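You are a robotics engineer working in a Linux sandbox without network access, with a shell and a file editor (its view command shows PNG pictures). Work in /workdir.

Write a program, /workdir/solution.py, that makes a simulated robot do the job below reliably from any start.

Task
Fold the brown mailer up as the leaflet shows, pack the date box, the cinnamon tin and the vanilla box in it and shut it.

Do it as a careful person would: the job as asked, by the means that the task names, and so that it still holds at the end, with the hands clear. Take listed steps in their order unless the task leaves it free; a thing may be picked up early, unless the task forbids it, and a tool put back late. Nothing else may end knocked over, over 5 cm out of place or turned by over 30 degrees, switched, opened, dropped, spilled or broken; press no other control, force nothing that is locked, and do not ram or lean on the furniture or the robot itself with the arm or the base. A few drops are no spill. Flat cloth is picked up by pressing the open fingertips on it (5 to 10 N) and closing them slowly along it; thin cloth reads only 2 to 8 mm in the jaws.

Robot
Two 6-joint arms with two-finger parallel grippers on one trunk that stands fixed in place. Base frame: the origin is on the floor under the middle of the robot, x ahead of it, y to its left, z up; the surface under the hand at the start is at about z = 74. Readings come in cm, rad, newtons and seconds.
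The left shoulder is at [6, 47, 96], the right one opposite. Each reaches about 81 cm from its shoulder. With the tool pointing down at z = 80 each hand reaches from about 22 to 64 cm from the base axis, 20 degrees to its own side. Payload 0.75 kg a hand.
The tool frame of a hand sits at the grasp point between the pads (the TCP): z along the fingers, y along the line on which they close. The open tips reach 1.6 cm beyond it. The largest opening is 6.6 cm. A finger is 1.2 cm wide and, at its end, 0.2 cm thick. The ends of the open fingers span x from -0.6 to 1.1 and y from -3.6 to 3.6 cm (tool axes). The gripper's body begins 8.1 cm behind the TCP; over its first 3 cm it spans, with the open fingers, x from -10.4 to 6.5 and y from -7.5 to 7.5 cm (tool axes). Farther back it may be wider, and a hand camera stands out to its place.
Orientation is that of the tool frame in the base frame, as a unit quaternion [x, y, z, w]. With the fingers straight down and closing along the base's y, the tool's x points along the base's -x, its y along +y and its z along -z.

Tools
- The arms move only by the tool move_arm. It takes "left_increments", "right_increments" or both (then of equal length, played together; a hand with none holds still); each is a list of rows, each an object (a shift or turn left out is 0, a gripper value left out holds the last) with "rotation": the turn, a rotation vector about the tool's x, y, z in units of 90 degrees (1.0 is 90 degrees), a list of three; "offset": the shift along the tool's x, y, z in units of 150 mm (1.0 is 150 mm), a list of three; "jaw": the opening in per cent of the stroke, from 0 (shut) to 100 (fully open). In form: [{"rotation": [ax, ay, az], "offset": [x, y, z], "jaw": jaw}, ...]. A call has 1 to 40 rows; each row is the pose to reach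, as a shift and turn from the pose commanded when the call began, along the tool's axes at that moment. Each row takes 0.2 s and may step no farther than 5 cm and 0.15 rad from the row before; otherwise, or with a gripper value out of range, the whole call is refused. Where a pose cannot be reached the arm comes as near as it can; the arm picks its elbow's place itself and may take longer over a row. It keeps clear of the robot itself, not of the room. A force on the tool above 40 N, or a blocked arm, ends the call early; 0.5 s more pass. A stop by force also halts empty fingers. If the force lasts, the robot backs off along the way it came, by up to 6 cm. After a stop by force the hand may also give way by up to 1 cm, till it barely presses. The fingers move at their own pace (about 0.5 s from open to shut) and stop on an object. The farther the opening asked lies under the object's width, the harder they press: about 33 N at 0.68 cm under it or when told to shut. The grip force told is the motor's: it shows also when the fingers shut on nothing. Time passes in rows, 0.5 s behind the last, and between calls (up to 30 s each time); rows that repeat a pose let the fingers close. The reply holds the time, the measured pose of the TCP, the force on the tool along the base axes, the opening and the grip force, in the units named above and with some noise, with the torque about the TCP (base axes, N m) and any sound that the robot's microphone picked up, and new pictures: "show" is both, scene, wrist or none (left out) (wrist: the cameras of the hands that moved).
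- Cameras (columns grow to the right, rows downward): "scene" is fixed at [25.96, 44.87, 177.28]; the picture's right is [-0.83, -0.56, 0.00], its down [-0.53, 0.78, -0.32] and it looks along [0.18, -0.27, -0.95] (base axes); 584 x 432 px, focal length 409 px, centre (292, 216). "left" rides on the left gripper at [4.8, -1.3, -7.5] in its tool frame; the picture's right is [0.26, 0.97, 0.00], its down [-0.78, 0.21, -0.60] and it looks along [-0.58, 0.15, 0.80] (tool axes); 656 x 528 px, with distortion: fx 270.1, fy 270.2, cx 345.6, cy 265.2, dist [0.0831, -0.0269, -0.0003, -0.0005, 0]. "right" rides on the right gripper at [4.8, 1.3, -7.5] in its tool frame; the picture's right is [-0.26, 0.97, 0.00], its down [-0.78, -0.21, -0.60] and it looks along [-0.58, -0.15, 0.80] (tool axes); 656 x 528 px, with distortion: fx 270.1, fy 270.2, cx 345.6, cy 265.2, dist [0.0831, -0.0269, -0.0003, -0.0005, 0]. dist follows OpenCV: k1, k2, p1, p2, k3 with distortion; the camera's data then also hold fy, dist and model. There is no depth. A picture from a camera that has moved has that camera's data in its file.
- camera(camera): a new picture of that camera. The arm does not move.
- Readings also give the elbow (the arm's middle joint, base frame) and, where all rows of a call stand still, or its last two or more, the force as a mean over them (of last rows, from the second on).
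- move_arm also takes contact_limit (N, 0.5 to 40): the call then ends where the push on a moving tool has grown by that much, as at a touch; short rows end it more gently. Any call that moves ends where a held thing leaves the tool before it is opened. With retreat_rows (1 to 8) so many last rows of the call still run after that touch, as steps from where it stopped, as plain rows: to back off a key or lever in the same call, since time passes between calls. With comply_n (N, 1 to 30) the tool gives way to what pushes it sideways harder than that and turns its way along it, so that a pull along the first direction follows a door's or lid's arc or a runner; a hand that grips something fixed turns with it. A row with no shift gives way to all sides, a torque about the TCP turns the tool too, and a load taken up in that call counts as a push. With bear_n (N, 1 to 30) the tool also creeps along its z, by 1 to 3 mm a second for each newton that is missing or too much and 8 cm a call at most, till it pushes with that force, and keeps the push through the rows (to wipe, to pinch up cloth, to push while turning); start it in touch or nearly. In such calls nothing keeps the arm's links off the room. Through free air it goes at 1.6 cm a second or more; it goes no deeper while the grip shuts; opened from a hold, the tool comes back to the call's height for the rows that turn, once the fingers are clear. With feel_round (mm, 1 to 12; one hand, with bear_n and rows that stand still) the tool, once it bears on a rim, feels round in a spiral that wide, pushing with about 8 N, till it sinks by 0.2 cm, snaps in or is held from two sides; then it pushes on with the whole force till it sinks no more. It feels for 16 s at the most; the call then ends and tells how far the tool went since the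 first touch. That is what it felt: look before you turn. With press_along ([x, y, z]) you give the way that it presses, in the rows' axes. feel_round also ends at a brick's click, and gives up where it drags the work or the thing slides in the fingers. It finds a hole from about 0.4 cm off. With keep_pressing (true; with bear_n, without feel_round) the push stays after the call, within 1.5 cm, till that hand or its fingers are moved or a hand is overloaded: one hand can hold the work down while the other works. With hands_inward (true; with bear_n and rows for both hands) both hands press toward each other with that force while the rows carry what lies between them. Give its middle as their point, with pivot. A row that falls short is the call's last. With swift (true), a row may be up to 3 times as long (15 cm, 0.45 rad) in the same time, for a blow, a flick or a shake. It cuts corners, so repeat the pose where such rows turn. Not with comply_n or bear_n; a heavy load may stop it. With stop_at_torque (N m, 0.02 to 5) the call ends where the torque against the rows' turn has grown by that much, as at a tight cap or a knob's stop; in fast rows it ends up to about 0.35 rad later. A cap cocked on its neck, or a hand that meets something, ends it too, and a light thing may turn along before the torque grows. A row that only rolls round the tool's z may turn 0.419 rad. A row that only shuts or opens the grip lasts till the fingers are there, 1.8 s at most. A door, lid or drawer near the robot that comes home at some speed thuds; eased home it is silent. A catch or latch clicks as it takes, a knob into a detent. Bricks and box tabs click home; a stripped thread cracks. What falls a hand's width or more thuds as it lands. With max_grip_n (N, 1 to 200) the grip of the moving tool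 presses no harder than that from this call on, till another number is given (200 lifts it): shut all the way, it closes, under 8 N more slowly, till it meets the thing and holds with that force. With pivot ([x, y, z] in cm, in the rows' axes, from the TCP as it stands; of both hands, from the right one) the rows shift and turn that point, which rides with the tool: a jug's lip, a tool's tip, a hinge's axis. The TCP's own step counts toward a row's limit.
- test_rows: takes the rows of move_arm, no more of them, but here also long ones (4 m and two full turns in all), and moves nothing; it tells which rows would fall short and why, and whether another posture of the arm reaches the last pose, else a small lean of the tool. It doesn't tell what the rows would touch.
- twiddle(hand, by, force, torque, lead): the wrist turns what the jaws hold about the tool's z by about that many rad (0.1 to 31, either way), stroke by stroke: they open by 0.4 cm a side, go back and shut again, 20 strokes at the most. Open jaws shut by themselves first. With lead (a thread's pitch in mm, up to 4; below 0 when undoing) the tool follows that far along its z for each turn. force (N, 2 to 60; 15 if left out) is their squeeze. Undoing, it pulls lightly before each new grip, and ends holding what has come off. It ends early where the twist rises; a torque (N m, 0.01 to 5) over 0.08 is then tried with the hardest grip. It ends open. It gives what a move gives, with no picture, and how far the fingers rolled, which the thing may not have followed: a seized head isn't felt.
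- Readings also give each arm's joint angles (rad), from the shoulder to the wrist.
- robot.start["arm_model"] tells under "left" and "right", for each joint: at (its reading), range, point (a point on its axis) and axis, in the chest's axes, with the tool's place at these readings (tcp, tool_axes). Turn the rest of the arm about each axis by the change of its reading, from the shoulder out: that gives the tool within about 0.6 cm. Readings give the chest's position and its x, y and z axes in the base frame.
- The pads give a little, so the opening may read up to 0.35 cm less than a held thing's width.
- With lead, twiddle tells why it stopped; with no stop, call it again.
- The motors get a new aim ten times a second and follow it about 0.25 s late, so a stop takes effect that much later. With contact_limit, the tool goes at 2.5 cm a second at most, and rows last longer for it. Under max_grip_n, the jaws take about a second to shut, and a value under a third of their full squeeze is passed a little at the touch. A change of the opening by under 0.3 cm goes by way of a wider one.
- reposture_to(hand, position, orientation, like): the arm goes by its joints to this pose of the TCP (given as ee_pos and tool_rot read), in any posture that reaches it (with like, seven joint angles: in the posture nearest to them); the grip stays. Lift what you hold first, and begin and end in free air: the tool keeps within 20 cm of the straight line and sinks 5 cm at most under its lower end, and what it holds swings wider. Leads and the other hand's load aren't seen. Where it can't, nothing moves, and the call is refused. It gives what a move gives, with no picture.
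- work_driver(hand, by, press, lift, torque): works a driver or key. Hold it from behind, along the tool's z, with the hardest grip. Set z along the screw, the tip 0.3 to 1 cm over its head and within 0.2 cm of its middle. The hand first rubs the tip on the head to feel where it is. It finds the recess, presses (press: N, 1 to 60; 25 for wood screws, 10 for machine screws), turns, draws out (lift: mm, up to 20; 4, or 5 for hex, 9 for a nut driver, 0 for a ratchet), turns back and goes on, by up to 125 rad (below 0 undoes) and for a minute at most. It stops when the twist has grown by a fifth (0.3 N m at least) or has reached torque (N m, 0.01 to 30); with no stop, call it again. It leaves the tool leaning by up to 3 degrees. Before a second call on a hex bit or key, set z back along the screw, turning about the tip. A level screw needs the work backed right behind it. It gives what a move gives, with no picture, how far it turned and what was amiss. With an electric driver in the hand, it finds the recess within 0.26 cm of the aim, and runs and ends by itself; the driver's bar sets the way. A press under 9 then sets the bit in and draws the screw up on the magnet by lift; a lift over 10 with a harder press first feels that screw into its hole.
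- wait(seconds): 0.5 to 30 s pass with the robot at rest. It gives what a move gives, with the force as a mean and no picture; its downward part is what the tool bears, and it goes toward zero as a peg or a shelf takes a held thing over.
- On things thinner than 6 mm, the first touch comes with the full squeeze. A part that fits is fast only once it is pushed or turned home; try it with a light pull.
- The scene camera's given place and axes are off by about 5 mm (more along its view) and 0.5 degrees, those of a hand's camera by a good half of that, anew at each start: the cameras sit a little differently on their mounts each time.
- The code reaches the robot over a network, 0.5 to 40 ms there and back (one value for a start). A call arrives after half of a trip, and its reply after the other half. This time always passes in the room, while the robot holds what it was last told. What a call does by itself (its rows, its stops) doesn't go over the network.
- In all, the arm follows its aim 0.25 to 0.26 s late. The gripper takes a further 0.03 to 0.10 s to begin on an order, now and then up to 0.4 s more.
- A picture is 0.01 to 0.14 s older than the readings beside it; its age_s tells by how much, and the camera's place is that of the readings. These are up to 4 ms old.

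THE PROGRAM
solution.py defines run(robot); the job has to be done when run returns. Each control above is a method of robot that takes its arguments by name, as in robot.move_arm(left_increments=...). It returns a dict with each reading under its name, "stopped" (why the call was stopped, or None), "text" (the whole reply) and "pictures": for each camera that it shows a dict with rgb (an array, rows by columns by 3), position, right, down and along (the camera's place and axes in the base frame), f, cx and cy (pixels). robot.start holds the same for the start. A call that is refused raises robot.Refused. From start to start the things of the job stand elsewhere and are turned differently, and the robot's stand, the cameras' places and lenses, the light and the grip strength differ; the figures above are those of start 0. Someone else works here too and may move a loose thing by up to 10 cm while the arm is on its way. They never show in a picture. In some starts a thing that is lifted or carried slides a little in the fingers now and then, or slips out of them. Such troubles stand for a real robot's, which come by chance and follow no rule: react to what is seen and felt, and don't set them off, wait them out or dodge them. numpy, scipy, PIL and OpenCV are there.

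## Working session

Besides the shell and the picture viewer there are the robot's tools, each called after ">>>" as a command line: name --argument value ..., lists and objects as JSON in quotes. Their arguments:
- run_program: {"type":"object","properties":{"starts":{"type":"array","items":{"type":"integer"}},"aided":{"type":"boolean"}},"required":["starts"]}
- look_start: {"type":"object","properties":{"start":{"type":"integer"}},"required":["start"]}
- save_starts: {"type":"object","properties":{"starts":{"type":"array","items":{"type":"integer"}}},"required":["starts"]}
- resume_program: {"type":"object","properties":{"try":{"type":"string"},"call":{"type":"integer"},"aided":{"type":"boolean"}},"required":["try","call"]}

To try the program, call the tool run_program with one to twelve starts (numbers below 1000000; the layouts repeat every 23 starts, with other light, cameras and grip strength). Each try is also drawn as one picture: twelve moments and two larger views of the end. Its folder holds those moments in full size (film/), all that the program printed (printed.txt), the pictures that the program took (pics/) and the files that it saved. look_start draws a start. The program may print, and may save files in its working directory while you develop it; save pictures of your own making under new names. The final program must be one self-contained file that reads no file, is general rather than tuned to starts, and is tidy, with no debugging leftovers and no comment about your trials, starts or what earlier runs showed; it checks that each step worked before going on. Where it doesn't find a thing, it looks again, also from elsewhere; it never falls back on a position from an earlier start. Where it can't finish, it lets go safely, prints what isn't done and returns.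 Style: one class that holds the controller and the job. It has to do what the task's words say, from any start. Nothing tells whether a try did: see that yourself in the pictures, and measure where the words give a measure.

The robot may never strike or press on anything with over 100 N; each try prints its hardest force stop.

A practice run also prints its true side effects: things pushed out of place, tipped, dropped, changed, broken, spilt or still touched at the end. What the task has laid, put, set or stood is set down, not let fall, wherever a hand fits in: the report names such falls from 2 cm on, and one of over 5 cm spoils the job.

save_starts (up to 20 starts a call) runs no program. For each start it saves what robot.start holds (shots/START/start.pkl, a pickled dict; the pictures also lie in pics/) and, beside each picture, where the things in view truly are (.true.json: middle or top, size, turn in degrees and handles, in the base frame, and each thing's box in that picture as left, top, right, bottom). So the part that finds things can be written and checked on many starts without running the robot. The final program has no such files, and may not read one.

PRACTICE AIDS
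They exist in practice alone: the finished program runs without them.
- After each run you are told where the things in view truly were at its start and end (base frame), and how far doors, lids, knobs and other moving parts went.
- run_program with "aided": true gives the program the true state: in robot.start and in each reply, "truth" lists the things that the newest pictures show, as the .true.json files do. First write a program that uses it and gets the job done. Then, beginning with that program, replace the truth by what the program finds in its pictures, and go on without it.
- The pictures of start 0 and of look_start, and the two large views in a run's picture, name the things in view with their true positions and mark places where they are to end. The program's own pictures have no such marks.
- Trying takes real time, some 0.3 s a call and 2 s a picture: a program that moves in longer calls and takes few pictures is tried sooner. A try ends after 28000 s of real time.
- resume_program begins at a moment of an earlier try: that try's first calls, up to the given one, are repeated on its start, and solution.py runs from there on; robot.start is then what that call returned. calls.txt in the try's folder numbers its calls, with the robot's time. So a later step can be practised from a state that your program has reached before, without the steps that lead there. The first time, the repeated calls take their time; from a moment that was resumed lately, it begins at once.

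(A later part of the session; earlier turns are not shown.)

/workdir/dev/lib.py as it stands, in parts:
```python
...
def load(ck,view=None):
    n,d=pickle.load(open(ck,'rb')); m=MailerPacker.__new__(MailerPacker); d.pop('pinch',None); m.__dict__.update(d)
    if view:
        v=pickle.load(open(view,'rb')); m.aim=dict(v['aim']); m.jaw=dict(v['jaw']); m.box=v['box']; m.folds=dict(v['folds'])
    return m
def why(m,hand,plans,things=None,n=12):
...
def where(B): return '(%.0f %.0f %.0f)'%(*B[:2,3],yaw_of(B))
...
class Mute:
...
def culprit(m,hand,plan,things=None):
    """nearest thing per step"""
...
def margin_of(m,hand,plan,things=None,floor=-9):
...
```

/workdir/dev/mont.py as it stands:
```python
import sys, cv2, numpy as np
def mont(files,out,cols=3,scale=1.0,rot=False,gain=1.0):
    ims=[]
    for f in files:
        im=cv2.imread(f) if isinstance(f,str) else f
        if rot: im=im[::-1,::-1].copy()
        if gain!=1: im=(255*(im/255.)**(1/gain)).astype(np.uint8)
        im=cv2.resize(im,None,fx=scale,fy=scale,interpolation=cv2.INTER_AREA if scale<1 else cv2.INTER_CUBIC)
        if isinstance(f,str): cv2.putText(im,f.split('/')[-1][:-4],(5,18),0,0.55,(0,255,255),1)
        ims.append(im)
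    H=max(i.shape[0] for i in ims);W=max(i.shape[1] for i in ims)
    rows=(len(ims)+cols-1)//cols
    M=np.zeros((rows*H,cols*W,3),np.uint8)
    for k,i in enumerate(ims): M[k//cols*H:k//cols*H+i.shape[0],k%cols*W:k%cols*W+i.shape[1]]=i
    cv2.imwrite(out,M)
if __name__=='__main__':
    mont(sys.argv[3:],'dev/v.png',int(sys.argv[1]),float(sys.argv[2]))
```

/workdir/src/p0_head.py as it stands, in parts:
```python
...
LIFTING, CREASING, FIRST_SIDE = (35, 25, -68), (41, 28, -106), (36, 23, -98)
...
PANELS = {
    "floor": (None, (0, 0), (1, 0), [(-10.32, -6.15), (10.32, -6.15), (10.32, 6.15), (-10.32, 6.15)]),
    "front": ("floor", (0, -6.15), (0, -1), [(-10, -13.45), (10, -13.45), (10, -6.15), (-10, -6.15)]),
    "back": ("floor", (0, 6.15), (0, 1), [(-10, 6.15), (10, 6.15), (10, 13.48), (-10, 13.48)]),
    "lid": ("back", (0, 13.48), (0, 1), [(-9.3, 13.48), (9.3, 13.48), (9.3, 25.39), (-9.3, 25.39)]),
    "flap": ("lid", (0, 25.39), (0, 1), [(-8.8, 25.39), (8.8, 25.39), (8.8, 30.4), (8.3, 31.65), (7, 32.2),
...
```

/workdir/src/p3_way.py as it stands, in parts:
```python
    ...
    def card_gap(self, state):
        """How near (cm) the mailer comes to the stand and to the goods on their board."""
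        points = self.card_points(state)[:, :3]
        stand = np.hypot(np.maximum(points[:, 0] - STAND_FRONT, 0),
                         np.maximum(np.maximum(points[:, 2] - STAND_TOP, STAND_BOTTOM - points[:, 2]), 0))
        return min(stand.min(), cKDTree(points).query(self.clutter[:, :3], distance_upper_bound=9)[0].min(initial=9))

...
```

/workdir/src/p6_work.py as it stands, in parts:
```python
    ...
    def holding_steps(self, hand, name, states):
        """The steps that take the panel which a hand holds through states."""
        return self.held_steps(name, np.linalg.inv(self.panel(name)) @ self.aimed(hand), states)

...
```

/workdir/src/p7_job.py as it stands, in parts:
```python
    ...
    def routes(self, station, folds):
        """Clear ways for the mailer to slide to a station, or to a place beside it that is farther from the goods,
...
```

```bash
cd /workdir && cat src/p4_track.py src/p5_fold.py
```

```text
    # ------------------------------------------------------------------------------ following the folding

    @staticmethod
    def colours(view):
        """Hue (higher for card than for wood), warmth and brightness of a picture."""
        red, green, blue = np.moveaxis(view["log"], -1, 0)
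        return 0.7 * (green - blue) - (red - green), red - blue, green

    def learn_tints(self, view):
        """Notes the colours of the flat blank and of the table around it."""
        points, normals = self.blank_edges()
        card, wood = (np.median([sample(image, project(view, place(self.box, points + out * normals)))
                                 for image in self.colours(view)], axis=1) for out in (-1.2, 1.5))
        self.tints = (*card, max(card[0] - wood[0], 0.04))

    def cues(self, view):
        """Two images of double size: how much each pixel is like card, and like an edge. Both are 0 on the arms."""
        (hue, warmth, light), (card_hue, card_warmth, card_light, contrast) = self.colours(view), self.tints
        grey = (warmth < card_warmth - 0.22) & (light < card_light) | (light < card_light - 1.5)
        free = 1 - cv2.dilate(grey.astype(np.float32), cv2.getStructuringElement(cv2.MORPH_ELLIPSE, (5, 5)))
        card = np.minimum.reduce([1.2 + 2 * (hue - card_hue) / contrast, 3 - np.abs(warmth - card_warmth - 0.1) / 0.12,
                                  3 - (hue - card_hue) / 0.05])
        shade = np.log(cv2.GaussianBlur(view["rgb"].astype(np.float32).mean(2), (0, 0), 0.5) + 4)
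        steepness = np.log(np.hypot(*np.gradient(shade)) + 0.015)
        edge = cv2.GaussianBlur(steepness, (0, 0), 0.8) - cv2.GaussianBlur(steepness, (0, 0), 3.0)
        return [cv2.resize(image * free, None, fx=2, fy=2) for image in (np.clip(card, -1, 1), edge)]

    @staticmethod
    def drawing(view, box, folds):
        """The mailer in a picture of double size, with 1 on its faces and 2 on its edges, and where that part lies."""
        frames = panel_frames(folds)
        shapes = [place(box @ frames[name], corners) for name, corners in PANEL_CORNERS.items()]
        shapes.sort(key=lambda shape: shape[:, 2].min() + shape[:, 2].max())
        pixels = 2 * project(view, np.vstack(shapes)) + 0.5
        size = 2 * np.array(view["rgb"].shape[1::-1])
        low, high = np.clip(pixels.min(0) - 3, 0, size - 1).astype(int), np.clip(pixels.max(0) + 4, 1, size).astype(int)
        canvas = np.zeros((high - low)[::-1], np.uint8)
        for outline in np.split(np.int32(16 * (pixels - low) + 0.5), np.cumsum([len(shape) for shape in shapes])[:-1]):
            cv2.fillConvexPoly(canvas, outline, 1, shift=4)
            cv2.polylines(canvas, [outline], True, 2, 2, shift=4)
        return canvas, np.s_[low[1]:high[1], low[0]:high[0]]

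    def likeness(self, view, cues, box, folds):
        canvas, part = self.drawing(view, box, folds)
        return 0.25 * cues[0][part][canvas > 0].sum() + cues[1][part][canvas == 2].sum()

    def fit_mailer(self, view, creases=(), aloft=False):
        """The mailer's state as a view has it. The named creases may stand at any angle, and back wall and lid may
        have given a little. A mailer that no hand holds may have been moved; one that is aloft may be tilted."""
        cues = self.cues(view)
        names = [name for name in PANELS if name in creases or name in ("back", "lid") and not self.lies_flat(name)]
        start = self.box if aloft else on_table(*footing(self.box))
        if not self.held:
            changes = itertools.product(range(-12, 13, 3), range(-12, 13, 3), np.radians(range(-24, 25, 12)))
            start = max((on_table(*footing(start) + change) for change in changes),
                        key=lambda box: self.likeness(view, (cues[0], cues[1] / 4), box, self.folds))
        usual = np.array([0, 0, 0, 0, 0] + [self.folds[name] for name in names])
        spread = np.array([1, 1, 4, 8 * aloft, 4 * aloft] + [6 if name in creases else 2 for name in names])

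        def state(values):
            box = shift((*values[:2], 0)) @ start @ turn(UP, values[2]) @ nudge(np.r_[0, 0, 0, np.radians(values[3:5]), 0])
            box = shift((TABLE - place(box, PANEL_CORNERS["floor"] * (1, 1, 0))[:, 2].min()) * UP) @ box
            return box, {**self.folds, **dict(zip(names, values[5:]))}

        def corners(values):
            box, frames = state(values)[0], panel_frames(state(values)[1])
            return project(view, np.vstack([place(box @ frames[name], PANEL_CORNERS[name]) for name in PANELS])).ravel()

        def best_of(trials, blur):
            blurred = cues[0], edges[blur]
            return max(trials, key=lambda trial: self.likeness(view, blurred, *state(trial))
                       - 12 * np.log1p(((trial - usual) / (spread + 1e-9)) ** 2).sum())

        rounds = ((5, 6), (3, 3), (1.5, 1.5), (0.7, 0.7), (0.1, 0.3))
        edges = {blur: cv2.GaussianBlur(cues[1], (0, 0), blur) * (1 + blur / 3) for blur, _ in rounds}
        values, units = usual, np.diag(spread)[spread > 0]
        for blur, step in rounds:
            for name in creases if 0.5 < blur < 5 else ():
                chosen = np.arange(len(usual)) == 5 + names.index(name)
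                angles = np.arange(*crease_range(name), 3.0)
                values = best_of([values, *(np.where(chosen, angle, values) for angle in angles)], blur)
            effects = np.array([corners(values + 0.01 * way) - corners(values) for way in units]) / 0.01
            evened = np.linalg.inv(effects @ effects.T + 8 * np.eye(len(units)))
            for mix in np.vstack([np.eye(len(units)), evened / np.diag(evened)[:, None]]):
                stride = min(step / np.abs(mix @ effects).max(), 1) * mix @ units
                values = best_of(values + np.outer((0, 1, -1, 2, -2), stride), blur)
        box, folds = state(values)
        canvas, part = self.drawing(view, box, folds)
        require((cues[0][part][canvas > 0] > 0).mean() > 0.3, "the mailer is not to be seen")
        return dict(folds, box=box)

    def observe(self, *creases, aloft=False):
        self.assume(self.fit_mailer(self.look("scene"), creases, aloft))

    # ---------------------------------------------------------------------------------------- the goods

    @staticmethod
    def patches(view, image, height, low=(15, -58), high=(67, 45), cell=0.15):
        """The outlines (x, y) of the patches where an image is positive, laid on a plane at this height."""
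        x, y = np.meshgrid(*(np.arange(a, b, cell) for a, b in zip(low, high)))
        mask = np.uint8(sample(image, project(view, np.stack([x, y, np.full_like(x, height)], -1))) > 0)
        mask = cv2.morphologyEx(mask, cv2.MORPH_CLOSE, np.ones((3, 3)))
        mask = cv2.morphologyEx(mask, cv2.MORPH_OPEN, np.ones((2, 2)))
        return [np.float32(outline[:, 0] * cell + low) for outline in cv2.findContours(mask, cv2.RETR_EXTERNAL, cv2.CHAIN_APPROX_NONE)[0]]

    @staticmethod
    def good_colour(view, name):
        """An image that is positive where a view has a good's colour: orange, red or purple."""
        red, green, blue = np.moveaxis(view["log"], -1, 0)
        redness, yellowness, lit = red - green, green - blue, view["log"].max(2) - np.percentile(red, 95)
        return np.minimum.reduce({
            "date box": [redness - 0.28 - np.maximum(np.abs(redness - yellowness) - 0.15, 0), lit + 0.9],
            "cinnamon tin": [redness - 0.1 - 1.5 * np.abs(yellowness - 0.03), lit + 1.6],
            "vanilla box": [redness + 0.05, -yellowness - 0.1, lit + 2.0]}[name])

    def find_good(self, view, name, foot):
        """The pose of a good that stands at this height and is wholly in view, or None."""
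        colour, (length, width, height) = self.good_colour(view, name), GOODS[name]
        for least in (0, 0.05, 0.1, 0.16):
            for outline in sorted(self.patches(view, colour - least, foot + height / 2), key=cv2.contourArea)[:-9:-1]:
                middle, sides, angle = cv2.minAreaRect(outline)
                if (-0.8 < max(sides) - length < 2 and -0.6 < min(sides) - width < 2
                        and cv2.contourArea(cv2.convexHull(outline)) > 0.85 * np.prod(sides)):
                    return shift((foot - TABLE) * UP) @ on_table(*middle, np.radians(angle + 90 * (sides[1] > sides[0])))
        return None

    def fit_good(self, name, frame, spread):
        """Refines a good's pose, by about these shifts and turns, in a picture from the right hand.
        Returns it, or None if the good isn't there."""
        view = self.look("right")
        mask = np.uint8(self.good_colour(view, name) > 0.12)
        outlines = cv2.findContours(cv2.morphologyEx(mask, cv2.MORPH_OPEN, np.ones((3, 3))), cv2.RETR_EXTERNAL, cv2.CHAIN_APPROX_SIMPLE)[0]
        cue = np.where(view["rgb"].max(2) < 45, 0, -1).astype(np.float32)
        for outline in outlines:
            if cv2.contourArea(outline) > 150:
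                cv2.fillConvexPoly(cue, cv2.convexHull(outline), 1)

        def covered(trial):
            outline = cv2.convexHull(np.int32(project(view, place(trial, good_points(name))) / 2))
            return cue[::2, ::2][cv2.fillConvexPoly(np.zeros_like(mask[::2, ::2]), outline, 1) > 0]

        ways = np.diag(spread)[np.array(spread) > 0]
        ways = [*ways, *(a + sign * b for a, b in itertools.combinations(ways, 2) for sign in (1, -1))]
        for step, way in itertools.product((1, 0.5, 0.5, 0.25, 0.12), ways):
            frame = max((frame @ nudge(k * step * way) for k in (0, 1, -1)), key=lambda trial: covered(trial).sum())
        seen = covered(frame)
        return frame if (seen > 0).sum() > max(3 * (seen < 0).sum(), 200) else None

    def find_goods(self):
        """Finds the white board and the goods that are still to be packed, on it or beside it."""
        view = self.look("scene")
        _, warmth, light = self.colours(view)
        white = np.minimum(self.tints[1] - 0.15 - warmth, light - self.tints[2] + 0.15)
        patches = self.patches(view, white, TABLE + BOARD)
        require(patches, "the goods' board is not to be seen")
        board = cv2.boxPoints(cv2.minAreaRect(max(patches, key=cv2.contourArea)))
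        self.goods = {}
        for name, foot in itertools.product(GOODS, (TABLE + BOARD, TABLE)):
            spot = None if name in self.packed or name in self.goods else self.find_good(view, name, foot)
            if spot is not None and (cv2.pointPolygonTest(board, tuple(spot[:2, 3]), False) > 0) == (foot > TABLE):
                self.goods[name] = spot
        rim = np.vstack([np.c_[board, np.zeros(4)], along_edges([*board, board[0]], 2)[0]])
        points = [np.linspace(rim, rim.mean(0), 6).reshape(-1, 3) + (TABLE + BOARD) * UP, rim + (TABLE + 0.15) * UP]
        points += [place(spot, good_points(name)) for name, spot in self.goods.items()]
        self.clutter = balls(np.vstack(points))

    # ---------------------------------------------------------------------------------------- holding down

    def felt(self, hand):
        return np.array(self.reply[f"{hand}_wrist_force"])

    def bear(self, hand, force):
        """Presses down until the tool feels this force."""
        for _ in range(12):
            missing = force - self.felt(hand)[2]
            if abs(missing) < 1 + force / 10:
                return
            self.move(hand, push=self.push[hand] - np.clip(0.6 * missing, -10, 6) * UP, hold=1)

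    def touch_down(self, hand, plan, force):
        """Lowers the fingertips along a plan's first steps on to what lies there, and presses on it."""
        self.move(hand, jaw=STROKE)
        self.travel(hand, plan["chain"][0])
        self.confirm()
        self.move(hand, plan["path"][1])
        self.move(hand, shift(0.05 * UP) @ plan["path"][2], step=0.5, hold=1)
        self.bear(hand, force)

    def give_way(self, hand, tip=TIP):
        """Takes the place where a fingertip has got to as the aim."""
        gap = place(self.here(hand), tip) - place(self.aimed(hand), tip)
        self.steer(hand, self.track(hand, self.aim[hand], [shift(gap) @ self.aimed(hand)])[-1], False)

    def lift_off(self, hand):
        """Takes the pressing fingertips off."""
        self.move(hand)
        self.move(hand, shift(6 * UP) @ self.aimed(hand))

    def lies_flat(self, name):
        return name is None or abs(self.folds[name]) < 12 and self.lies_flat(PANELS[name][0])

    def press_plans(self, hand, spots, tilts=(0, 9, 18, 27, 36, 45)):
        """Ways to set the open fingertips on spots (u, v) of panels that lie flat, the most upright first."""
        for tilt, spot, swerve, roll in itertools.product(tilts, spots, (0, 20, -20, 40, -40), (0, 180)):
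            point = place(self.box, (*spot, CARD))
            heading, corner = self.bearing(hand, point) + swerve, TIP + (0.5 - roll / 180, 0, 0)
            yield {"steps": [(tool(point + height * UP, heading, tilt, roll, corner), STROKE, {}) for height in (6, 1, 0)],
                   "touch": [name for name in PANELS if self.lies_flat(name)]}

    def drag_plans(self, states):
        """Ways to slide the mailer through states with the left fingertips pressed on it. It turns the better the
        longer their way is."""
        spots = [spot for name, spot in PRESS_SPOTS.items() if self.lies_flat(name)]
        spots.sort(key=lambda spot: -np.linalg.norm((states[-1]["box"] - self.box) @ (*spot, 0, 1)))
        for spot in spots:
            for plan in self.press_plans("left", [spot], (36, 27, 45, 18, 9)):
                grip = np.linalg.inv(self.box) @ plan["steps"][-1][0]
                yield dict(plan, steps=plan["steps"] + [(state["box"] @ grip, STROKE, state) for state in states])

    def swept(self, hand, plan):
        """All the room that a hand and the mailer take up during a plan."""
        parts = [part for q, (_, jaw, _) in zip(plan["chain"], plan["steps"]) for part in self.arm_points(hand, q, jaw)]
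        return np.vstack(parts + [self.card_points(state, self.moved_by(state)) for _, _, state in plan["steps"]])

    @staticmethod
    def moved_by(state):
        """The panels that move with these creases."""
        names = []
        for name, (parent, *_) in PANELS.items():
            if name in state or parent in names:
                names.append(name)
        return names

    # ---------------------------------------------------------------------------------------- ploughing

    def plough_plans(self, name, contacts):
        """Ways to lift a flat panel by pushing the rear fingertip against its edge: friction carries it.
        A contact is a point of the edge and the heading of the push, both on the blank."""
        for (u, v, heading), tilt, roll in itertools.product(contacts, (15, 5), (90, -90)):
            tip, along = TIP - (0, np.sign(roll) * STROKE / 2, 0), about_z(np.radians(heading))[:, 0]
            facing = self.box @ tool((0, 0, 0), heading, tilt, roll)
            states = [{name: angle} for angle in (0, 0, 0, *range(0, 43, 7))]
            points = [place(self.box, (u, v, height) - 0.7 * along) for height in (4.5, 0.9, 0.05)]
            points += [place(self.panel(name, state), (u, v, 0.1)) for state in states[3:]]
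            yield {"steps": [(pose(facing[:3, :3], point) @ shift(-tip), STROKE, state)
                             for point, state in zip(points, states)],
                   "touch": [name], "tip": tip, "spots": list(self.spots_along((u, v), along[:2])),
                   "ways": [self.panel(name, state)[:3, :3] @ along for state in states[3:]]}

    def spots_along(self, start, way):
        """Spots well inside flat panels on a line over the blank, the farthest first."""
        flat = [np.float32(PANELS[name][3]) for name in PANELS if self.lies_flat(name)]
        for distance in range(48, 17, -3):
            spot = start + distance * way
            if all(any(cv2.pointPolygonTest(shape, tuple(spot + gap), True) > -0.4 for shape in flat)
                   for gap in ((0, 0), (3, 0), (0, 3), (-3, 0), (0, -3))):
                yield spot

    def plough(self, hand, plan, force):
        """Follows a plough plan while the other hand holds the blank. Returns how high the edge came."""
        path, tip, ways = plan["path"], plan["tip"], plan["ways"]
        self.touch_down(hand, plan, 4)
        down = self.push[hand][2] + 2
        for _ in range(8):
            self.give_way(hand, tip)
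            self.move(hand, push=7 * ways[0] + down * UP, hold=1)
            if -self.felt(hand) @ ways[0] > max(self.felt(hand)[2], 0) + 3.5:
                break
            down += np.clip(0.5 * (self.felt(hand)[2] - 2), -1.5, 5)
        push, height = force, 0.0
        self.move(hand, push=push * ways[0] + (down + 1) * UP, hold=1)
        self.give_way(hand, tip)
        offset = shift(place(self.aimed(hand), tip) - place(path[3], tip))
        for waypoint, way in zip(path[4:], ways[1:]):
            push = min(push + 0.6 * (force + self.felt(hand) @ way), force + 8)
            self.move(hand, offset @ waypoint, push=push * way, step=0.3)
            if -self.felt(hand) @ way < 6:
                break
            height = place(self.here(hand), tip)[2] - TABLE
        else:
            self.move(hand, push=(0, 0, 0), step=1.0)
        self.move(hand, shift(-2.5 * ways[0] + UP) @ self.aimed(hand), step=1.5)
        return height

    # ------------------------------------------------------------------------------ scooping and pinching

    @staticmethod
    def pinch_pose(point, heading, roll):
        """The tool's pose on the blank's drawing when it pinches the card with its fingertips at a point."""
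        return tool((*point, CARD / 2), heading, 90, roll)

    def scoop_steps(self, name, pinch, depth, state):
        """Slips the lower finger under a panel's raised edge and lifts the panel till it lies along the finger."""
        under = self.panel(name, state) @ shift((STROKE - CARD) / 2 * UP) @ pinch
        tip = TIP - (0, np.sign(under[2, 1]) * STROKE / 2, 0)
        edge = place(self.panel(name) @ pinch, TIP - (0, 0, depth))
        edge[2] = max(edge[2] - 1.45, TABLE + 0.45)
        inward = unit(under[:3, 2] * (1, 1, 0))
        points = [edge - 3.5 * inward + 5 * UP, edge - 1.8 * inward, edge + 0.9 * inward]
        return [(pose(under[:3, :3], point) @ shift(-tip), STROKE, {}) for point in points] + [(under, STROKE, state)]

    def held_steps(self, name, pinch, states):
        return [(self.panel(name, state) @ pinch, 0, state) for state in states]

    def ear_plans(self, then=()):
        """Ways to scoop up the left back ear and to pinch it, and then to take it through states."""
        ear = "left back ear"
        for angle, entry, skew in itertools.product((45, 55), (10, 0, -15, -30), (33, 27)):
            first = self.pinch_pose((-15.75, 10.2 + entry / 25) + 3.3 * about_z(np.radians(-entry))[:2, 0], -entry, -90)
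            pinch = self.pinch_pose((-12.1, 11.1), -skew, -90)
            steps = self.scoop_steps(ear, first, 3.3, {ear: angle}) + self.scoop_steps(ear, pinch, 3.3, {ear: angle})[-1:]
            yield {"steps": steps + self.held_steps(ear, pinch, [{ear: angle}]), "touch": [ear, "back"],
                   "later": [self.panel(ear, state) @ pinch for state in then]}

    def scoop_plan(self, then=()):
        ear = "left back ear"
        with self.imagining({ear: max(self.folds[ear], 17)}):
            return next(self.vetted("left", self.ear_plans(then), self.clutter, 0.6), None)

    def plan_ear(self, scooping):
        """Plans for holding the blank down and for lifting its left back ear, to go with a plan for scooping it."""
        ear = "left back ear"
        contacts = [(-15.75, 11.7, -heading) for heading in (18, 26, 34, 42)] + [(-14.6, 12.4, -58), (-15.75, 9.2, 0)]
        scoop = self.swept("left", scooping)
        with self.imagining({ear: 0}):
            for plough in self.vetted("left", self.plough_plans(ear, contacts), self.clutter):
                room = np.vstack([self.clutter, scoop, self.swept("left", plough)])
                for holding in self.vetted("right", self.press_plans("right", plough["spots"]), room, 1.2):
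                    return holding, plough
        return None
```

```bash
cd /workdir && cat src/p6_work.py dev/harness.py dev/build.py dev/job.py dev/lib.py dev/w.py dev/ed.py dev/show.py
```

```text
    # ------------------------------------------------------------------------------ pinching and pushing

    def pinch_plans(self, name, spots, headings, then=(), opening=5.0, rolls=(90, -90)):
        """Ways to take a panel that stands free between the fingers, and then to take it through states."""
        for heading, spot, roll in itertools.product(headings, spots, rolls):
            pinch = self.pinch_pose(spot, heading, roll)
            there = self.panel(name) @ pinch
            steps = [(there @ shift((0, 0, -back)), opening, {}) for back in (7, 3.5, 0)]
            yield {"steps": steps + self.held_steps(name, pinch, [{}, *then]), "touch": self.neighbours(name)}

    def neighbours(self, name):
        """A panel and those that go on from it in its plane."""
        return [name] + [other for other, (parent, *_) in PANELS.items() if parent == name and abs(self.folds[other]) < 30
                         or other == PANELS[name][0] and abs(self.folds[name]) < 30]

    def holding_steps(self, hand, name, states):
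        """The steps that take the panel which a hand holds through states."""
        return self.held_steps(name, np.linalg.inv(self.panel(name)) @ self.aimed(hand), states)

    def against(self, name, state, frame, jaw, face=-1):
        """The tool's pose, shifted till the fingers just touch a panel's outer face (or, with 1, its inner one)."""
        panel, half = self.panel(name, state), FINE_FINGER[0] + (0, jaw / 2, 0)
        points = place(np.linalg.inv(panel) @ frame, np.vstack([half, half * (1, -1, 1)]))
        gap = (face * (points[over_panel(name, points), 2] - CARD / 2)).min(initial=9) - CARD / 2
        return shift(-face * gap * panel[:3, 2]) @ frame

    def push_plans(self, name, spots, states, facings, force, off=1.5, also=(), jaw=0):
        """Ways to take a panel through states with the fingertips on its outer face, on one spot or on one for each
        state. Facings are the tool's heading, tilt and roll in the mailer's frame, evenly spread over the states."""
        states = [dict(state, push=force * (k > 0) * self.panel(name, state)[:3, 2]) for k, state in enumerate(states)]
        spots = np.broadcast_to(spots, (len(states), 2))
        for course in facings:
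            course = [np.interp(np.linspace(0, 1, len(states)), np.linspace(0, 1, len(part)), part) for part in zip(*course)]
            frames = [pose((self.box @ tool((0, 0, 0), *facing))[:3, :3], place(self.panel(name, state), (*spot, 0)))
                      for state, spot, *facing in zip(states, spots, *course)]
            steps = [(self.against(name, state, frame @ shift(-TIP), jaw), jaw, state) for frame, state in zip(frames, states)]
            near = shift(-off * self.panel(name, states[0])[:3, 2]) @ steps[0][0]
            yield {"steps": [(near @ shift((0, 0, -5)), jaw, {}), (near, jaw, {})] + steps, "touch": [name, *also]}

    def rocked(self, angle):
        """The mailer's pose when it is rocked back about its back crease."""
        return self.box @ turn((1, 0, 0), -angle, (0, 6.15, 0))

    def ear_push_plans(self, side, wall, last_angle):
        ear, sign = f"{side} {wall} ear", 1 if wall == "back" else -1
        inward, toward = 90 + 90 * SIDE[side], -SIDE[side] * sign
        facings = [((inward + toward * first, tilt, roll), (inward + toward * last, tilt, roll))
                   for first, last, tilt, rolls in [(-10, 30, 50, (180, 90)) if sign > 0 else (-10, 15, 35, (90, -90))]
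                   for roll in rolls]
        states = [{ear: angle} for angle in np.linspace(self.folds[ear], last_angle, 9)]
        return self.push_plans(ear, (14.6 * SIDE[side], 10.2 * sign), states, facings, 2.0)

    def roll_plans(self, side):
        """Ways to stand a side's outer wall up, to roll its inner wall over and to squeeze the two together."""
        sign, (outer, top, inner) = SIDE[side], (f"{side} {name}" for name in ("outer", "top", "inner"))
        rolled = (self.folds[top] + self.folds[inner]) / 2
        states = [{outer: angle} for angle in np.linspace(self.folds[outer], 90, 5)]
        states += [{outer: 90, top: angle, inner: angle} for angle in np.linspace(rolled, 90, 10)[1:]]
        for v, skew, roll in itertools.product((-1, -2, 0), (0, 12, 24), (90, -90)):
            steps = []
            for state in states:
                wall = self.panel(outer, state)
                spot = place(self.panel(inner, state), (22.8 * sign, v, 0))
                across = place(np.linalg.inv(wall), spot)[2]
                roll_angle = state.get(top, 0)
                jaw = min(STROKE * (state[outer] - self.folds[outer]) / (90 - self.folds[outer]),
                          across + np.interp(roll_angle, (45, 55, 80), (9, 1.5, 0)))
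                facing = wall @ self.pinch_pose((0, 0), 90 + sign * (90 - skew), roll)
                lead = TIP + (0, np.sign(facing[:3, 1] @ wall[:3, 2]) * jaw / 2, 0)
                frame = pose(facing[:3, :3], spot) @ shift(-lead)
                if roll_angle < 30:
                    frame = self.against(inner, state, frame, jaw)
                steps.append((frame, jaw, dict(state, push=2.5 * (roll_angle < 70) * self.panel(inner, state)[:3, 2])))
            near = shift(-1.5 * self.panel(inner)[:3, 2]) @ steps[0][0]
            yield {"steps": [(near @ shift((0, 0, -5)), 0, {}), (near, 0, {})] + steps,
                   "touch": [outer, top, inner, f"{side} front ear", f"{side} back ear"]}

    def flap_plans(self, side):
        """Ways to scoop up a side's flap and to raise it."""
        sign, outer, inner = SIDE[side], f"{side} outer", f"{side} inner"
        for angle, entry, roll in itertools.product((45, 55), (0, 15, -15), (90, -90)):
            pinch = self.pinch_pose((22.5 * sign, -2.5), 90 + 90 * sign + entry, roll)
            under = shift((STROKE - CARD) / 2 * UP) @ pinch
            steps = self.scoop_steps(inner, pinch, 3.0, {outer: angle})[:3]
            tip = TIP - (0, np.sign(steps[0][0][2, 1]) * STROKE / 2, 0)
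            for raised in np.arange(5, 86, 10):
                frame = self.panel(inner, {outer: max(raised, angle)}) @ under
                spot = place(self.panel(inner, {outer: raised}), (sign * np.interp(raised, (0, angle), (24.3, 22.5)), -2.5, 0))
                steps.append((pose(frame[:3, :3], spot) @ shift(-tip), STROKE, {outer: raised}))
            yield {"steps": steps, "touch": [outer, f"{side} top", inner]}

    @staticmethod
    def creased(angle):
        """The back wall folded forward, with its ears bent out of the side walls' way."""
        ears = np.interp(angle, (100, 150), (0, -55))
        return {"back": angle, "left back ear": ears, "right back ear": ears}

    def ramp_plans(self):
        """Ways to hold the right fingers where the right back ear comes down on them and is bent back."""
        ear, last = "right back ear", self.creased(CREASE)
        for tilt, heading, roll in itertools.product((60, 55, 64), (180, 165, 195), (180, 0)):
            facing = self.box @ tool((0, 0, 0), heading, tilt, roll)
            frame = pose(facing[:3, :3], place(self.panel(ear, last), (13.3, 10.4, CARD))) @ shift(-TIP)
            frame = self.against(ear, last, frame, 0, 1)
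            steps = [(frame, 0, self.creased(angle)) for angle in np.linspace(90, CREASE, 12)]
            yield {"steps": [(frame @ shift((0, 0, -6)), 0, {})] + steps, "touch": [ear, "right outer"]}

    def wall_plans(self, side):
        """Ways to take a side's double wall between the fingers, from above."""
        for roll, tilt in itertools.product((180, 0) if side == "right" else (180,), (0, 8, -8, 16)):
            grip = self.box @ tool((9.98 * SIDE[side], -1, 3.6), 90, tilt, roll)
            yield {"steps": [(grip @ shift((0, 0, -back)), jaw, {}) for back, jaw in ((8.5, 4), (4.5, 4), (0, 4), (0, 0))],
                   "touch": [f"{side} {name}" for name in SIDE_PANELS if name != "wing"]}

    def berths(self, name):
        """Where a good's foot may be set down in the mailer. The hand fits in only with its fingers closing along
        the mailer, so the wide goods lie across; the long one lies along on top, and is leaned to get it there."""
        length, width, _ = GOODS[name]
        height = CARD + sum(GOODS[other][2] for other in self.packed)
        if length < 11:
            spots = [shift((0, 0.3 + part * (11.2 - length), height)) @ turn(UP, 90) for part in (0, -0.2, -0.45, 0.2)]
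        else:
            spots = [shift((u, v, height)) @ turn((1, 0, 0), 20, (0, -width / 2, 0)) for u in (0, 0.5, -0.5) for v in (0, -0.5, 0.5)]
        return [self.box @ spot @ turn(UP, flip) for spot in spots for flip in (0, 180)]

    def setting_plans(self, name, in_hand):
        """Ways to set a good down in the mailer, given its pose in the tool's frame."""
        for berth in self.berths(name):
            setting = berth @ np.linalg.inv(in_hand)
            over = shift((TABLE + 10 - berth[2, 3]) * UP) @ setting
            way = shift(-7 * self.box[:3, 1]) @ over, over, shift(UP) @ setting, setting
            yield {"steps": [(frame, GOODS[name][1] + 0.6, {}) for frame in way]}

    def taking_plans(self, name):
        """Ways to take a good from where it lies, in a grip with which it can be set down in the mailer."""
        length, width, _ = GOODS[name]
        for tilt, ahead in ((25, 0.9), (25, 0), (30, 0.9), (20, 0)) if length < 11 else ((0, 0), (12, 0), (24, 0)):
            grip = tool((ahead, 0, 0.55), 0, tilt, 180)
            if next(self.vetted("right", self.setting_plans(name, np.linalg.inv(grip)), margin=0.1), None):
                for flip in (0, 180):
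                    taking = self.goods[name] @ turn(UP, flip) @ grip
                    yield {"steps": [(shift(rise * UP) @ taking, min(width + 2.4, STROKE), {}) for rise in (8.5, 2.5, 0)],
                           "in hand": np.linalg.inv(grip)}

    def closing_states(self):
        """The flap is bent in first; then the lid comes down, with the flap just behind the front wall."""
        states = [{"lid": lid, "flap": flap} for lid, flap in np.linspace((self.folds["lid"], self.folds["flap"]), (7, 106), 5)]
        states += [{"lid": angle, "flap": np.interp(angle, (7, 50, 56, 66), (106, 112, 112, 108))}
                   for angle in (*np.linspace(7, 50, 7)[1:], 55, 60, 66)]
        return states + [{"lid": angle, "flap": 180 - angle} for angle in (74, 82, 90)]

    def lid_plans(self):
        """Ways to push the lid shut."""
        facings = [((heading, 70, roll), (heading, 20, roll)) for heading in (-90, -80, -100) for roll in (180, 0)]
        return self.push_plans("lid", (0, 22.5), self.closing_states()[4:], facings, 2.0, 2.5, also=["flap"], jaw=5)

    def tuck_plans(self):
        """Ways to bend the flap down with a level finger laid over its edge, to keep it bent with the fingertip and to
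        guide it down behind the front wall."""
        states = self.closing_states()[:14]
        slopes = np.radians([min(state["lid"] + state["flap"], 100) for state in states])
        spots = np.c_[np.zeros(14), 32.2 - 2.1 * np.sin(slopes) + 0.8 * np.cos(slopes) - np.r_[np.zeros(12), 0.5, 1.1]]
        tilts = np.array([88, 88, 88, 88, 88, 84, 80, 76] + [72] * 6)
        for heading, roll, less in itertools.product((85, 70), (0, 180), (0, 8)):
            facings = np.c_[np.full(14, heading), tilts - less, np.full(14, roll)]
            yield from self.push_plans("flap", spots, states, [facings], 2.0)


# ======== development harness (not part of the final program) ========
import sys, pickle, base64, zlib, time, traceback
np.set_printoptions(precision=1, suppress=True, linewidth=200)
def short(n): return n.replace('brown mailer ','').replace('right ','R').replace('left ','L').replace(' wall','').replace('wall ','').replace('lid wing','wing').replace('tuck ','').replace(' ','')
def yaw_of(T): return np.degrees(np.arctan2(T[1,0],T[0,0]))
def where(B): return '(%.1f %.1f %.0f)'%(*B[:2,3],yaw_of(B))
LOG=[]
NAMES={'front wall':'front','back wall':'back','lid':'lid','tuck flap':'flap',**{f'{d} {a}':f'{d} {b}' for d in HANDS for a,b in (('front ear','front ear'),('back ear','back ear'),('outer wall','outer'),('wall top','top'),('inner wall','inner'),('lid wing','wing'))}}
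MID={'floor':(0,0),'front':(0,-9.78),'back':(0,9.82),'lid':(0,19.45),'flap':(0,28.8),**{f'{d} {a}':(SIDE[d]*u,v) for d in HANDS for a,u,v in (('outer',14,0),('top',17.98,0),('inner',21.91,0),('front ear',12.76,-9.68),('back ear',12.76,9.68),('wing',11.9,19.48))}}
def log(*a):
    with open('log.txt','a') as f: print(*a,file=f)
class Spy:
    def __init__(s,robot,n=0): s.r=robot; s.n=n; s.start=robot.start; s.Refused=robot.Refused; s.truth={}; s.new={}; s.sounds=[]
    def __getattr__(s,name):
        if name.startswith('__'): raise AttributeError(name)
        def f(**kw):
            r=getattr(s.r,name)(**kw); s.n+=1
            if r.get('truth'): s.new={t['name']:t for t in r['truth']}; s.truth.update(s.new)
            if r.get('stopped'): log('   [%d] STOPPED'%s.n,r['stopped'])
            for l in r['text'].split('\n'):
                if 'sound' in l.lower() or 'heard' in l or 'click' in l or 'thud' in l or 'out of reach' in l: log('   [%d]'%s.n,l[:150])
            return r
        return f
class Dev(MailerPacker):
    def play(s,orders,options):
        r=MailerPacker.play(s,orders,options)
        if not r:
            for h in orders: LOG.append((s.robot.n,h,s.sent[h],s.joints(h)-s.zero[h],np.r_[s.reply[h+'_wrist_force'],s.reply[h+'_wrist_torque']],s.way[h].copy(),s.push[h].copy(),s.aim[h]-s.zero[h],s.reply[h+'_width']))
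        return r
    def note(s,h,tag,tip=TIP): s.rep(h,tag,tip)
    def true_state(s):
        T={('floor' if n=='brown mailer' else NAMES.get(n[13:])):t for n,t in s.robot.new.items() if n.startswith('brown mailer')}; T.pop(None,None)
        if len(T)<3: return None
        folds=dict(s.folds,**{n:t['now'] for n,t in T.items() if 'now' in t}); F=panel_frames(folds)
        def known(n): return n in ('floor',None) or (n in T and known(PANELS[n][0]))
        ns=[n for n in T]; W=np.array([1 if known(n) else 0.15 for n in ns])[:,None]
        P=np.array([place(F[n],(*MID[n],0.15)) for n in ns]); Q=np.array([T[n]['centre'] for n in ns])+(0,0,0.04)
        B0=np.linalg.inv(s.fix)@s.box if hasattr(s,'fix') else s.box
        x=least_squares(lambda x:np.r_[(W*(place(B0@nudge(x),P)-Q)).ravel(),0.01*x[:3],0.1*x[3:]],np.zeros(6)).x
        return B0@nudge(x),folds
    def look(s,camera):
        v=MailerPacker.look(s,camera); s._tag=sys._getframe(2).f_code.co_name
        if s.box is not None: s.keep(v,s._tag)
        return v
    def fit_mailer(s,view,creases=(),aloft=False):
        s._ask=(creases,aloft); s.keep(view,s._tag); s._ask=None; B0,F0=s.box,dict(s.folds)
        st=MailerPacker.fit_mailer(s,view,creases,aloft); D=np.linalg.inv(B0)@st['box']
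        def off(D): return '%s %s'%(D[:3,3].round(1)+0,np.degrees(Rotation.from_matrix(D[:3,:3]).as_rotvec()).round()+0)
        o='   [%d] %s %s moved %s '%(s.robot.n,s._tag,where(st['box']),off(D))+' '.join('%s=%.0f'%(short(n),st[n]) for n in PANELS if n in creases or abs(st[n]-F0[n])>4)
        with s.imagining(st):
            t=s.true_state()
            if t:
                if not hasattr(s,'fix'): s.fix=s.box@np.linalg.inv(t[0])
                D=np.linalg.inv(s.fix@t[0])@s.box; e=' '.join('%s %.0f not %.0f'%(short(n),t[1][n],st[n]) for n in PANELS if abs(t[1][n]-st[n])>4.5 and n not in s.locked)
                if e or np.abs(D[:2,3]).max()>0.25 or np.abs(D[:3,:3]-np.eye(3)).max()>0.03: o+='  ERR %s %s'%(off(D),e)
        log(o); return st
    def ck(s,name):
        d={k:v for k,v in s.__dict__.items() if k not in ('robot','sightings','reply') and not k.startswith('_')}
        d['reply']={k:v for k,v in s.reply.items() if k not in ('pictures','arm_model','truth')}
        pickle.dump((s.robot.n,d),open('ck_%s.pkl'%name,'wb')); log('== ck',name,'call',s.robot.n,'t=%.0f'%s.reply['clock'])
    def keep(s,v,tag=''):
        pickle.dump(dict(view={k:x for k,x in v.items() if k!='log'},box=s.box,folds=dict(s.folds),truth=dict(s.robot.truth),new=list(s.robot.new),aim={h:s.joints(h) for h in HANDS},jaw=dict(s.jaw),tag=tag,ask=getattr(s,'_ask',None),held=dict(s.held),fix=getattr(s,'fix',None),zero=dict(s.zero),mount=dict(s.mount),locked=list(s.locked),tints=getattr(s,'tints',None),clutter=s.clutter,goods=dict(s.goods),packed=list(s.packed)),open('v%03d.pkl'%s.robot.n,'wb'))
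    def rep(s,h,tag='',tip=TIP):
        B=np.linalg.inv(s.box); a=place(B@s.here(h),tip); b=place(B@s.aimed(h),tip)
        log('   [%d]'%s.robot.n,tag,h[0],'tip',a,'err',a-b,'F',B[:3,:3]@np.array(s.reply[h+'_wrist_force']),'w',s.reply[h+'_width'])
def run(robot):
    if CK:
        n,d=pickle.loads(zlib.decompress(base64.b64decode(CK))); m=Dev.__new__(Dev); m.__dict__.update(d); m.robot=Spy(robot,n)
    else: m=Dev(Spy(robot))
    try: experiment(m)
    except SystemError as e: print(e)
    except Exception: print(''.join(traceback.format_exc().splitlines(True)[-7:]))
    pickle.dump(LOG,open('log.pkl','wb'))
def _report(s,goal,trouble):
    tb=traceback.extract_tb(trouble.__traceback__); w='>'.join(t.name for t in tb[1:] if t.name not in ('require','<lambda>','play','drive','move','follow','follow_all'))
    o='!! [%d] t=%.0f %s: %s (%s)'%(s.robot.n,s.reply['clock'],goal,str(trouble)[:90],w); log(o); print(o); s.ck('f%d'%s.robot.n); s._fails=getattr(s,'_fails',0)+1
    if s._fails>=MAXFAIL: raise SystemError('enough')
def _reached(s,k):
    s.done=k+1
    if k==0: s.observe()
    s.ck('s%d'%s.done)
    if s.done>=UPTO: raise SystemError('up to here')
Dev.report=_report; Dev.reached=_reached; MAXFAIL=5; UPTO=99
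import sys,glob,pickle,base64,zlib,os
# usage: build.py experiment.py [checkpoint.pkl]   |   build.py final
os.chdir('/workdir')
src=''.join(open(f).read() for f in sorted(glob.glob('src/p[0-8]*.py')))
if sys.argv[1]=='final': out=src+open('src/p9_run.py').read()
else:
    ck=''
    if len(sys.argv)>2:
        b=open(sys.argv[2],'rb').read(); ck=base64.b64encode(zlib.compress(b)).decode(); print('resume: try',os.path.dirname(sys.argv[2]),'call',pickle.loads(b)[0])
    out=src+open('dev/harness.py').read()+open(sys.argv[1]).read()+'\nCK=%r\n'%ck
compile(out,'solution.py','exec'); open('solution.py','w').write(out)
def experiment(m): m.job(getattr(m,'done',0))
import sys,pickle,json,glob,time,os
import numpy as np
np.set_printoptions(precision=2,suppress=True,linewidth=200)
SRC=''.join(open(f).read() for f in sorted(glob.glob('/workdir/src/p[0-8]*.py')))
exec(compile(SRC,'src','exec'))
sys.path.insert(0,'/workdir/dev')
from mont import mont
class Fake:
    def __init__(s,i):
        s.start=pickle.load(open(f'/workdir/shots/{i}/start.pkl','rb')); s.pics=dict(s.start['pictures'])
        s.truth={t['name']:t for c in ('left','right','scene') for t in json.load(open(glob.glob(f'/workdir/shots/{i}/pics/*{c}.true.json')[0]))['things']}
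    def camera(s,camera): return {'pictures':{camera:s.pics[camera]}}
def yaw_of(T): return np.degrees(np.arctan2(T[1,0],T[0,0]))

def load(ck,view=None):
    n,d=pickle.load(open(ck,'rb')); m=MailerPacker.__new__(MailerPacker); d.pop('pinch',None); m.__dict__.update(d)
    if view:
        v=pickle.load(open(view,'rb')); m.aim=dict(v['aim']); m.jaw=dict(v['jaw']); m.box=v['box']; m.folds=dict(v['folds'])
    return m
def why(m,hand,plans,things=None,n=12):
    things=m.surroundings(hand) if things is None else things
    k=0
    for plan in plans:
        path,jaws,states=zip(*plan['steps']); touch=plan.get('touch',()); rest=[x for x in PANELS if x not in touch]
        for q in ([plan['from']] if 'from' in plan else m.postures(hand,path[0])):
            ch=m.track(hand,q,path,99,9)[1:]; lw=m.leeway(ch)
            if lw<0.03:
                if lw>-0.6: L=np.minimum(ch-LOW,HIGH-ch); i,j=np.unravel_index(L.argmin(),L.shape); print('  lee %.2f step %d joint %d swing %.2f'%(lw,i,j,np.abs(np.diff(ch,axis=0)).max(initial=0)))
                continue
            c=[m.clearance(hand,q,j,np.vstack([things,m.card_points(f,rest)]),m.card_points(f,touch)) for q,j,f in zip(ch,jaws,states)]
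            print('z',path[-1][:3,2],'lee %.2f'%lw,'clear',np.round(c,1)); k+=1
        if k>=n: break
def layout(i):
    f=Fake(i); m=MailerPacker(f); t=f.truth; b=t.get('brown mailer') or t.get('brown mailer inside')
    m.box=on_table(*b['centre'][:2],np.radians(b['yaw'])); b=t.get('goods board')
    if b is None:
        c=t['cinnamon tin']; b=dict(centre=c['centre'],yaw=c['yaw'])
    g=np.array([(x,y,z) for x in np.linspace(-9.5,9.5,11) for y in np.linspace(-12.5,12.5,13) for z in (0.15,1.6) if z>1 or abs(x)>9 or abs(y)>12]+[(x,y,3.2) for x in np.linspace(-6,6,7) for y in np.linspace(-10.5,10.5,11)])
    m.clutter=balls(place(on_table(*b['centre'][:2],np.radians(b['yaw'])),g)); return m
def where(B): return '(%.0f %.0f %.0f)'%(*B[:2,3],yaw_of(B))
def showlog(run,ck,a,b,tip=TIP,hand=None,box=None):
    m=load(ck); B=np.linalg.inv(m.box if box is None else box)
    for n,h,sent,q,w,way,push,aim in pickle.load(open(run+'/log.pkl','rb')):
        if a<=n<=b and hand in (None,h):
            T=B@m.forward(h,q+m.zero[h]); A=B@m.forward(h,aim+m.zero[h])
            print(n,h[0],'tip',place(T,tip),'aim',place(A,tip),'F',(B[:3,:3]@w[:3]).round(1),'push',(B[:3,:3]@push).round(1),'y',T[:3,1].round(1))
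class Dry(MailerPacker):
    """offline stand-in: plays nothing, the arm is where it is aimed"""
    def play(s,orders,options):
        for h in orders: s.sent[h]=orders[h][-1][0]
    def swing(s,h,g): s.aim[h]=g; s.sent[h]=s.forward(h,g)
    def joints(s,h): return s.aim[h] if hasattr(s,'aim') else MailerPacker.joints(s,h)
    def rep(s,h,tag='',tip=None): print('rep',h,tag)
    def see(s,tag='',cam=''): pass
    def observe(s,tag='',cam=''): print('observe',tag)
    def ck(s,n): print('ck',n)
    note=rep
class Mute:
    def wait(s,**k): pass
def dry(exp,ck,view=None,prep=None):
    m=load(ck,view); m.__class__=Dry; m.robot=Mute(); g=dict(globals()); exec(open(exp).read(),g)
    if prep: prep(m)
    g['experiment'](m); return m
def culprit(m,hand,plan,things=None):
    """nearest thing per step"""
    things=m.surroundings(hand) if things is None else things
    path,jaws,states=zip(*plan['steps']); touch=plan.get('touch',())
    ch=max((m.track(hand,q,path,99,9)[1:] for q in m.postures(hand,path[0])),key=m.leeway); out=[]
    for q,j,s in zip(ch,jaws,states):
        c={n:(m.clearance(hand,q,j,NOTHING,m.card_points(s,[n])) if n in touch else m.clearance(hand,q,j,m.card_points(s,[n]),balls(np.array([[500,0,0]])))) for n in PANELS}
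        c['things']=m.clearance(hand,q,j,things,balls(np.array([[500,0,0]]))); c['none']=m.clearance(hand,q,j,NOTHING,balls(np.array([[500,0,0]])))-1e-6
        n=min(c,key=c.get); out.append('%s %.1f'%(n.replace('left ','L').replace('right ','R'),c[n]))
    return 'lee %.2f '%m.leeway(ch)+' | '.join(out)
def margin_of(m,hand,plan,things=None,floor=-9):
    things=m.surroundings(hand) if things is None else things
    path,jaws,states=zip(*plan['steps']); touch=plan.get('touch',()); rest=[x for x in PANELS if x not in touch]
    ch=max((m.track(hand,q,path,99,9)[1:] for q in m.postures(hand,path[0])),key=m.leeway); lw=m.leeway(ch)
    if lw<0.03: return -9,lw
    w=9
    for q,j,f in list(zip(ch,jaws,states))[::-1]:
        w=min(w,m.clearance(hand,q,j,np.vstack([things,m.card_points(f,rest)]),m.card_points(f,touch)))
        if w<floor: break
    return w,lw
Dry.ang=lambda s,*a:''
Dry.heard=lambda s,x:2
def truth_of(v): return pickle.load(open(v,'rb'))['truth']

class Walk(Dry):
    """offline walk through the whole job"""
    def observe(s,*a,**k):
        if not k.get('aloft'): s.box=on_table(*footing(s.box))
    def confirm(s): pass
    def note(s,*a): pass
    def bear(s,*a): pass
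    def plough(s,h,plan,f): s.aim[h]=plan['chain'][-1]; s.sent[h]=s.forward(h,s.aim[h]); s.move(h,shift(-2.5*plan['ways'][0]+UP)@s.aimed(h)); return 3.6
    def grip(s,h,n): s.held[h]=n
    def fit_good(s,n,f,sp): s.reply=dict(s.reply,right_width=GOODS[n][1]); return f
    def find_goods(s):
        for n in GOODS:
            t=s.truth[n]; s.goods[n]=shift((0,0,t['foot_top_z'][0]-TABLE))@on_table(*t['centre'][:2],np.radians(t['yaw']))
def walker(i):
    m=layout(i); m.truth=Fake(i).truth; m.__class__=Walk; m.robot=Mute()
    for h in HANDS: m.park(h)
    return m
def walk(i,upto=99,m=None,start=1):
    import traceback
    m=m or walker(i); o='%2d %s'%(i,where(m.box))
    for k,(name,f) in list(enumerate(m.stages()))[start:upto]:
        t0=time.time()
        try: f(); o+=' | %s %.0fs'%(where(m.box) if k in(1,2,3,6) else k,time.time()-t0)
        except Exception as e:
            tb=traceback.extract_tb(sys.exc_info()[2]); o+=' FAIL %s: %r at %s'%(name,e,'>'.join('%s:%d'%(t.name,t.lineno) for t in tb[1:] if t.name!='<lambda>')); break
    print(o,flush=True); return m
def resumed(ck):
    m=load(ck); m.__class__=Walk; m.robot=Mute(); m.truth=pickle.load(open(sorted(glob.glob(os.path.dirname(ck)+'/v*.pkl'))[-1],'rb'))['truth']; return m
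from lib import *
from multiprocessing import Pool
def f(i): walk(i,int(sys.argv[2]) if len(sys.argv)>2 else 99)
if __name__=='__main__':
    with Pool(2) as p: p.map(f,eval(sys.argv[1]),1)
def sub(p,a,b,n=1):
    import glob
    p=glob.glob('/workdir/src/p%s*.py'%p)[0] if isinstance(p,int) else p
    s=open(p).read(); assert s.count(a)==n,(s.count(a),a); open(p,'w').write(s.replace(a,b))
def rep(p,a,b,new):
    """replace from marker a up to marker b (None = end)"""
    import glob
    p=glob.glob('/workdir/src/p%s*.py'%p)[0] if isinstance(p,int) else p
    s=open(p).read(); i=s.index(a); j=s.index(b,i+1) if b else len(s); open(p,'w').write(s[:i]+new+s[j:])
# show.py RUN calls... [crop l t r b] [scale]
import sys,pickle,numpy as np,cv2
def show(run,calls,crop=None,k=1,cols=3,out='/workdir/dev/v.png',gain=1.0):
    ims=[]
    for c in calls:
        d=pickle.load(open(f'{run}/v{c:03d}.pkl','rb')); im=d['view']['rgb']
        if crop: im=im[crop[1]:crop[3],crop[0]:crop[2]]
        im=cv2.resize(np.clip(im*gain,0,255).astype(np.uint8),None,fx=k,fy=k,interpolation=cv2.INTER_CUBIC).copy()
        cv2.putText(im,str(c),(4,16),0,0.55,(255,255,0),2); ims.append(im)
    H=max(i.shape[0] for i in ims); W=max(i.shape[1] for i in ims)
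    ims=[np.pad(i,((0,H-i.shape[0]),(0,W-i.shape[1]),(0,0))) for i in ims]
    while len(ims)%cols and len(ims)>cols: ims.append(ims[0]*0)
    cv2.imwrite(out,np.vstack([np.hstack(ims[i:i+cols]) for i in range(0,len(ims),cols)])[...,::-1])
if __name__=='__main__':
    a=sys.argv
    show(a[1],[int(x) for x in a[2].split(',')],eval(a[3]) if len(a)>3 else None,float(a[4]) if len(a)>4 else 1,int(a[5]) if len(a)>5 else 3)
```

```bash
cd /workdir/dev && export OMP_NUM_THREADS=1 && ls ../runs/057_start9 | head -50; cat > t19.py <<'E'
from lib import *
m=load('../runs/057_start9/ck_s1.pkl'); m.__class__=Walk; m.robot=Mute()
for k,v in dict(station=None,load=None,tints=None,locked=[],goods={},packed=[]).items():
    if not hasattr(m,k): setattr(m,k,v)
print(where(m.box),m.box[2],m.held,{k:round(v) for k,v in m.folds.items() if abs(v)>2})
print('gap',m.card_gap({}))
for st in m.routes(FIRST_SIDE,{'left back ear':0}):
    print(len(st),where(st[-1]['box']))
    plan={"steps": m.holding_steps('left','left back ear', st), "from": m.aim['left'], "touch": list(PANELS)}
    why(m,'left',[plan]); break
E
python3 t19.py
```

```text
calls.txt
ck_s0.pkl
ck_s1.pkl
film
film.png
log.pkl
pics
printed.txt
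solution.py
v047.pkl
v052.pkl
v060.pkl
v092.pkl
v104.pkl
(42 29 -103) [ 0.06 -0.    1.   74.63] {'left': 'left back ear'} {'back': 91, 'left front ear': 3, 'left back ear': -5, 'left outer': 3, 'left wing': 7, 'right back ear': -42}
gap 3.8271173378653662
8 (36 27 -98)
z [-0.1  -0.86 -0.5 ] lee 0.29 clear [0.3 0.3 0.3 0.3 0.3 0.3 0.3 0.2]
```

```bash
cd /workdir/dev && export OMP_NUM_THREADS=1 && cat >> t19.py <<'E'
print(culprit(m,'left',plan))
m.clutter2=m.clutter
print(len(m.clutter))
for st in m.routes(FIRST_SIDE,{'left back ear':0}):
    plan={"steps": m.holding_steps('left','left back ear', st), "from": m.aim['left'], "touch": list(PANELS)}
    print(where(st[-1]['box']),margin_of(m,'left',plan))
E
python3 t19.py | cut -c1-250 | head -20
```

```text
(42 29 -103) [ 0.06 -0.    1.   74.63] {'left': 'left back ear'} {'back': 91, 'left front ear': 3, 'left back ear': -5, 'left outer': 3, 'left wing': 7, 'right back ear': -42}
gap 3.8271173378653662
8 (36 27 -98)
z [-0.1  -0.86 -0.5 ] lee 0.29 clear [0.3 0.3 0.3 0.3 0.3 0.3 0.3 0.2]
lee 0.31 Lwing 0.3 | Lwing 0.3 | Lwing 0.3 | Lwing 0.3 | Lwing 0.3 | Lwing 0.3 | Lwing 0.3 | Lwing 0.2
286
(36 27 -98) (np.float64(0.24543652111089678), np.float64(0.3130270517321786))
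(36 27 -98) (np.float64(0.2454365211108719), np.float64(0.26932719599291477))
(36 27 -98) (np.float64(0.24543652111088257), np.float64(0.30197129821423807))
(36 27 -98) (np.float64(0.24543652111087014), np.float64(0.21191069479376667))
(36 27 -98) (np.float64(0.24543652111089678), np.float64(0.3556624856488927))
(36 27 -98) (np.float64(0.24543652111088612), np.float64(0.2841714083248864))
(36 27 -98) (np.float64(0.24543652111087724), np.float64(0.15954039218863691))
(36 27 -98) (np.float64(0.2454365211108808), np.float64(0.14599195396305653))
(36 28 -98) (np.float64(0.24543652111087724), np.float64(0.31248432520860814))
(36 28 -98) (np.float64(0.2454365211108879), np.float64(0.2687561224471259))
(36 28 -98) (np.float64(0.24543652111088257), np.float64(0.3012749065223147))
(36 28 -98) (np.float64(0.24543652111087724), np.float64(0.2100696203825897))
(36 28 -98) (np.float64(0.24543652111087724), np.float64(0.3550030252884474))
(36 28 -98) (np.float64(0.24543652111088435), np.float64(0.2832728576927698))
```

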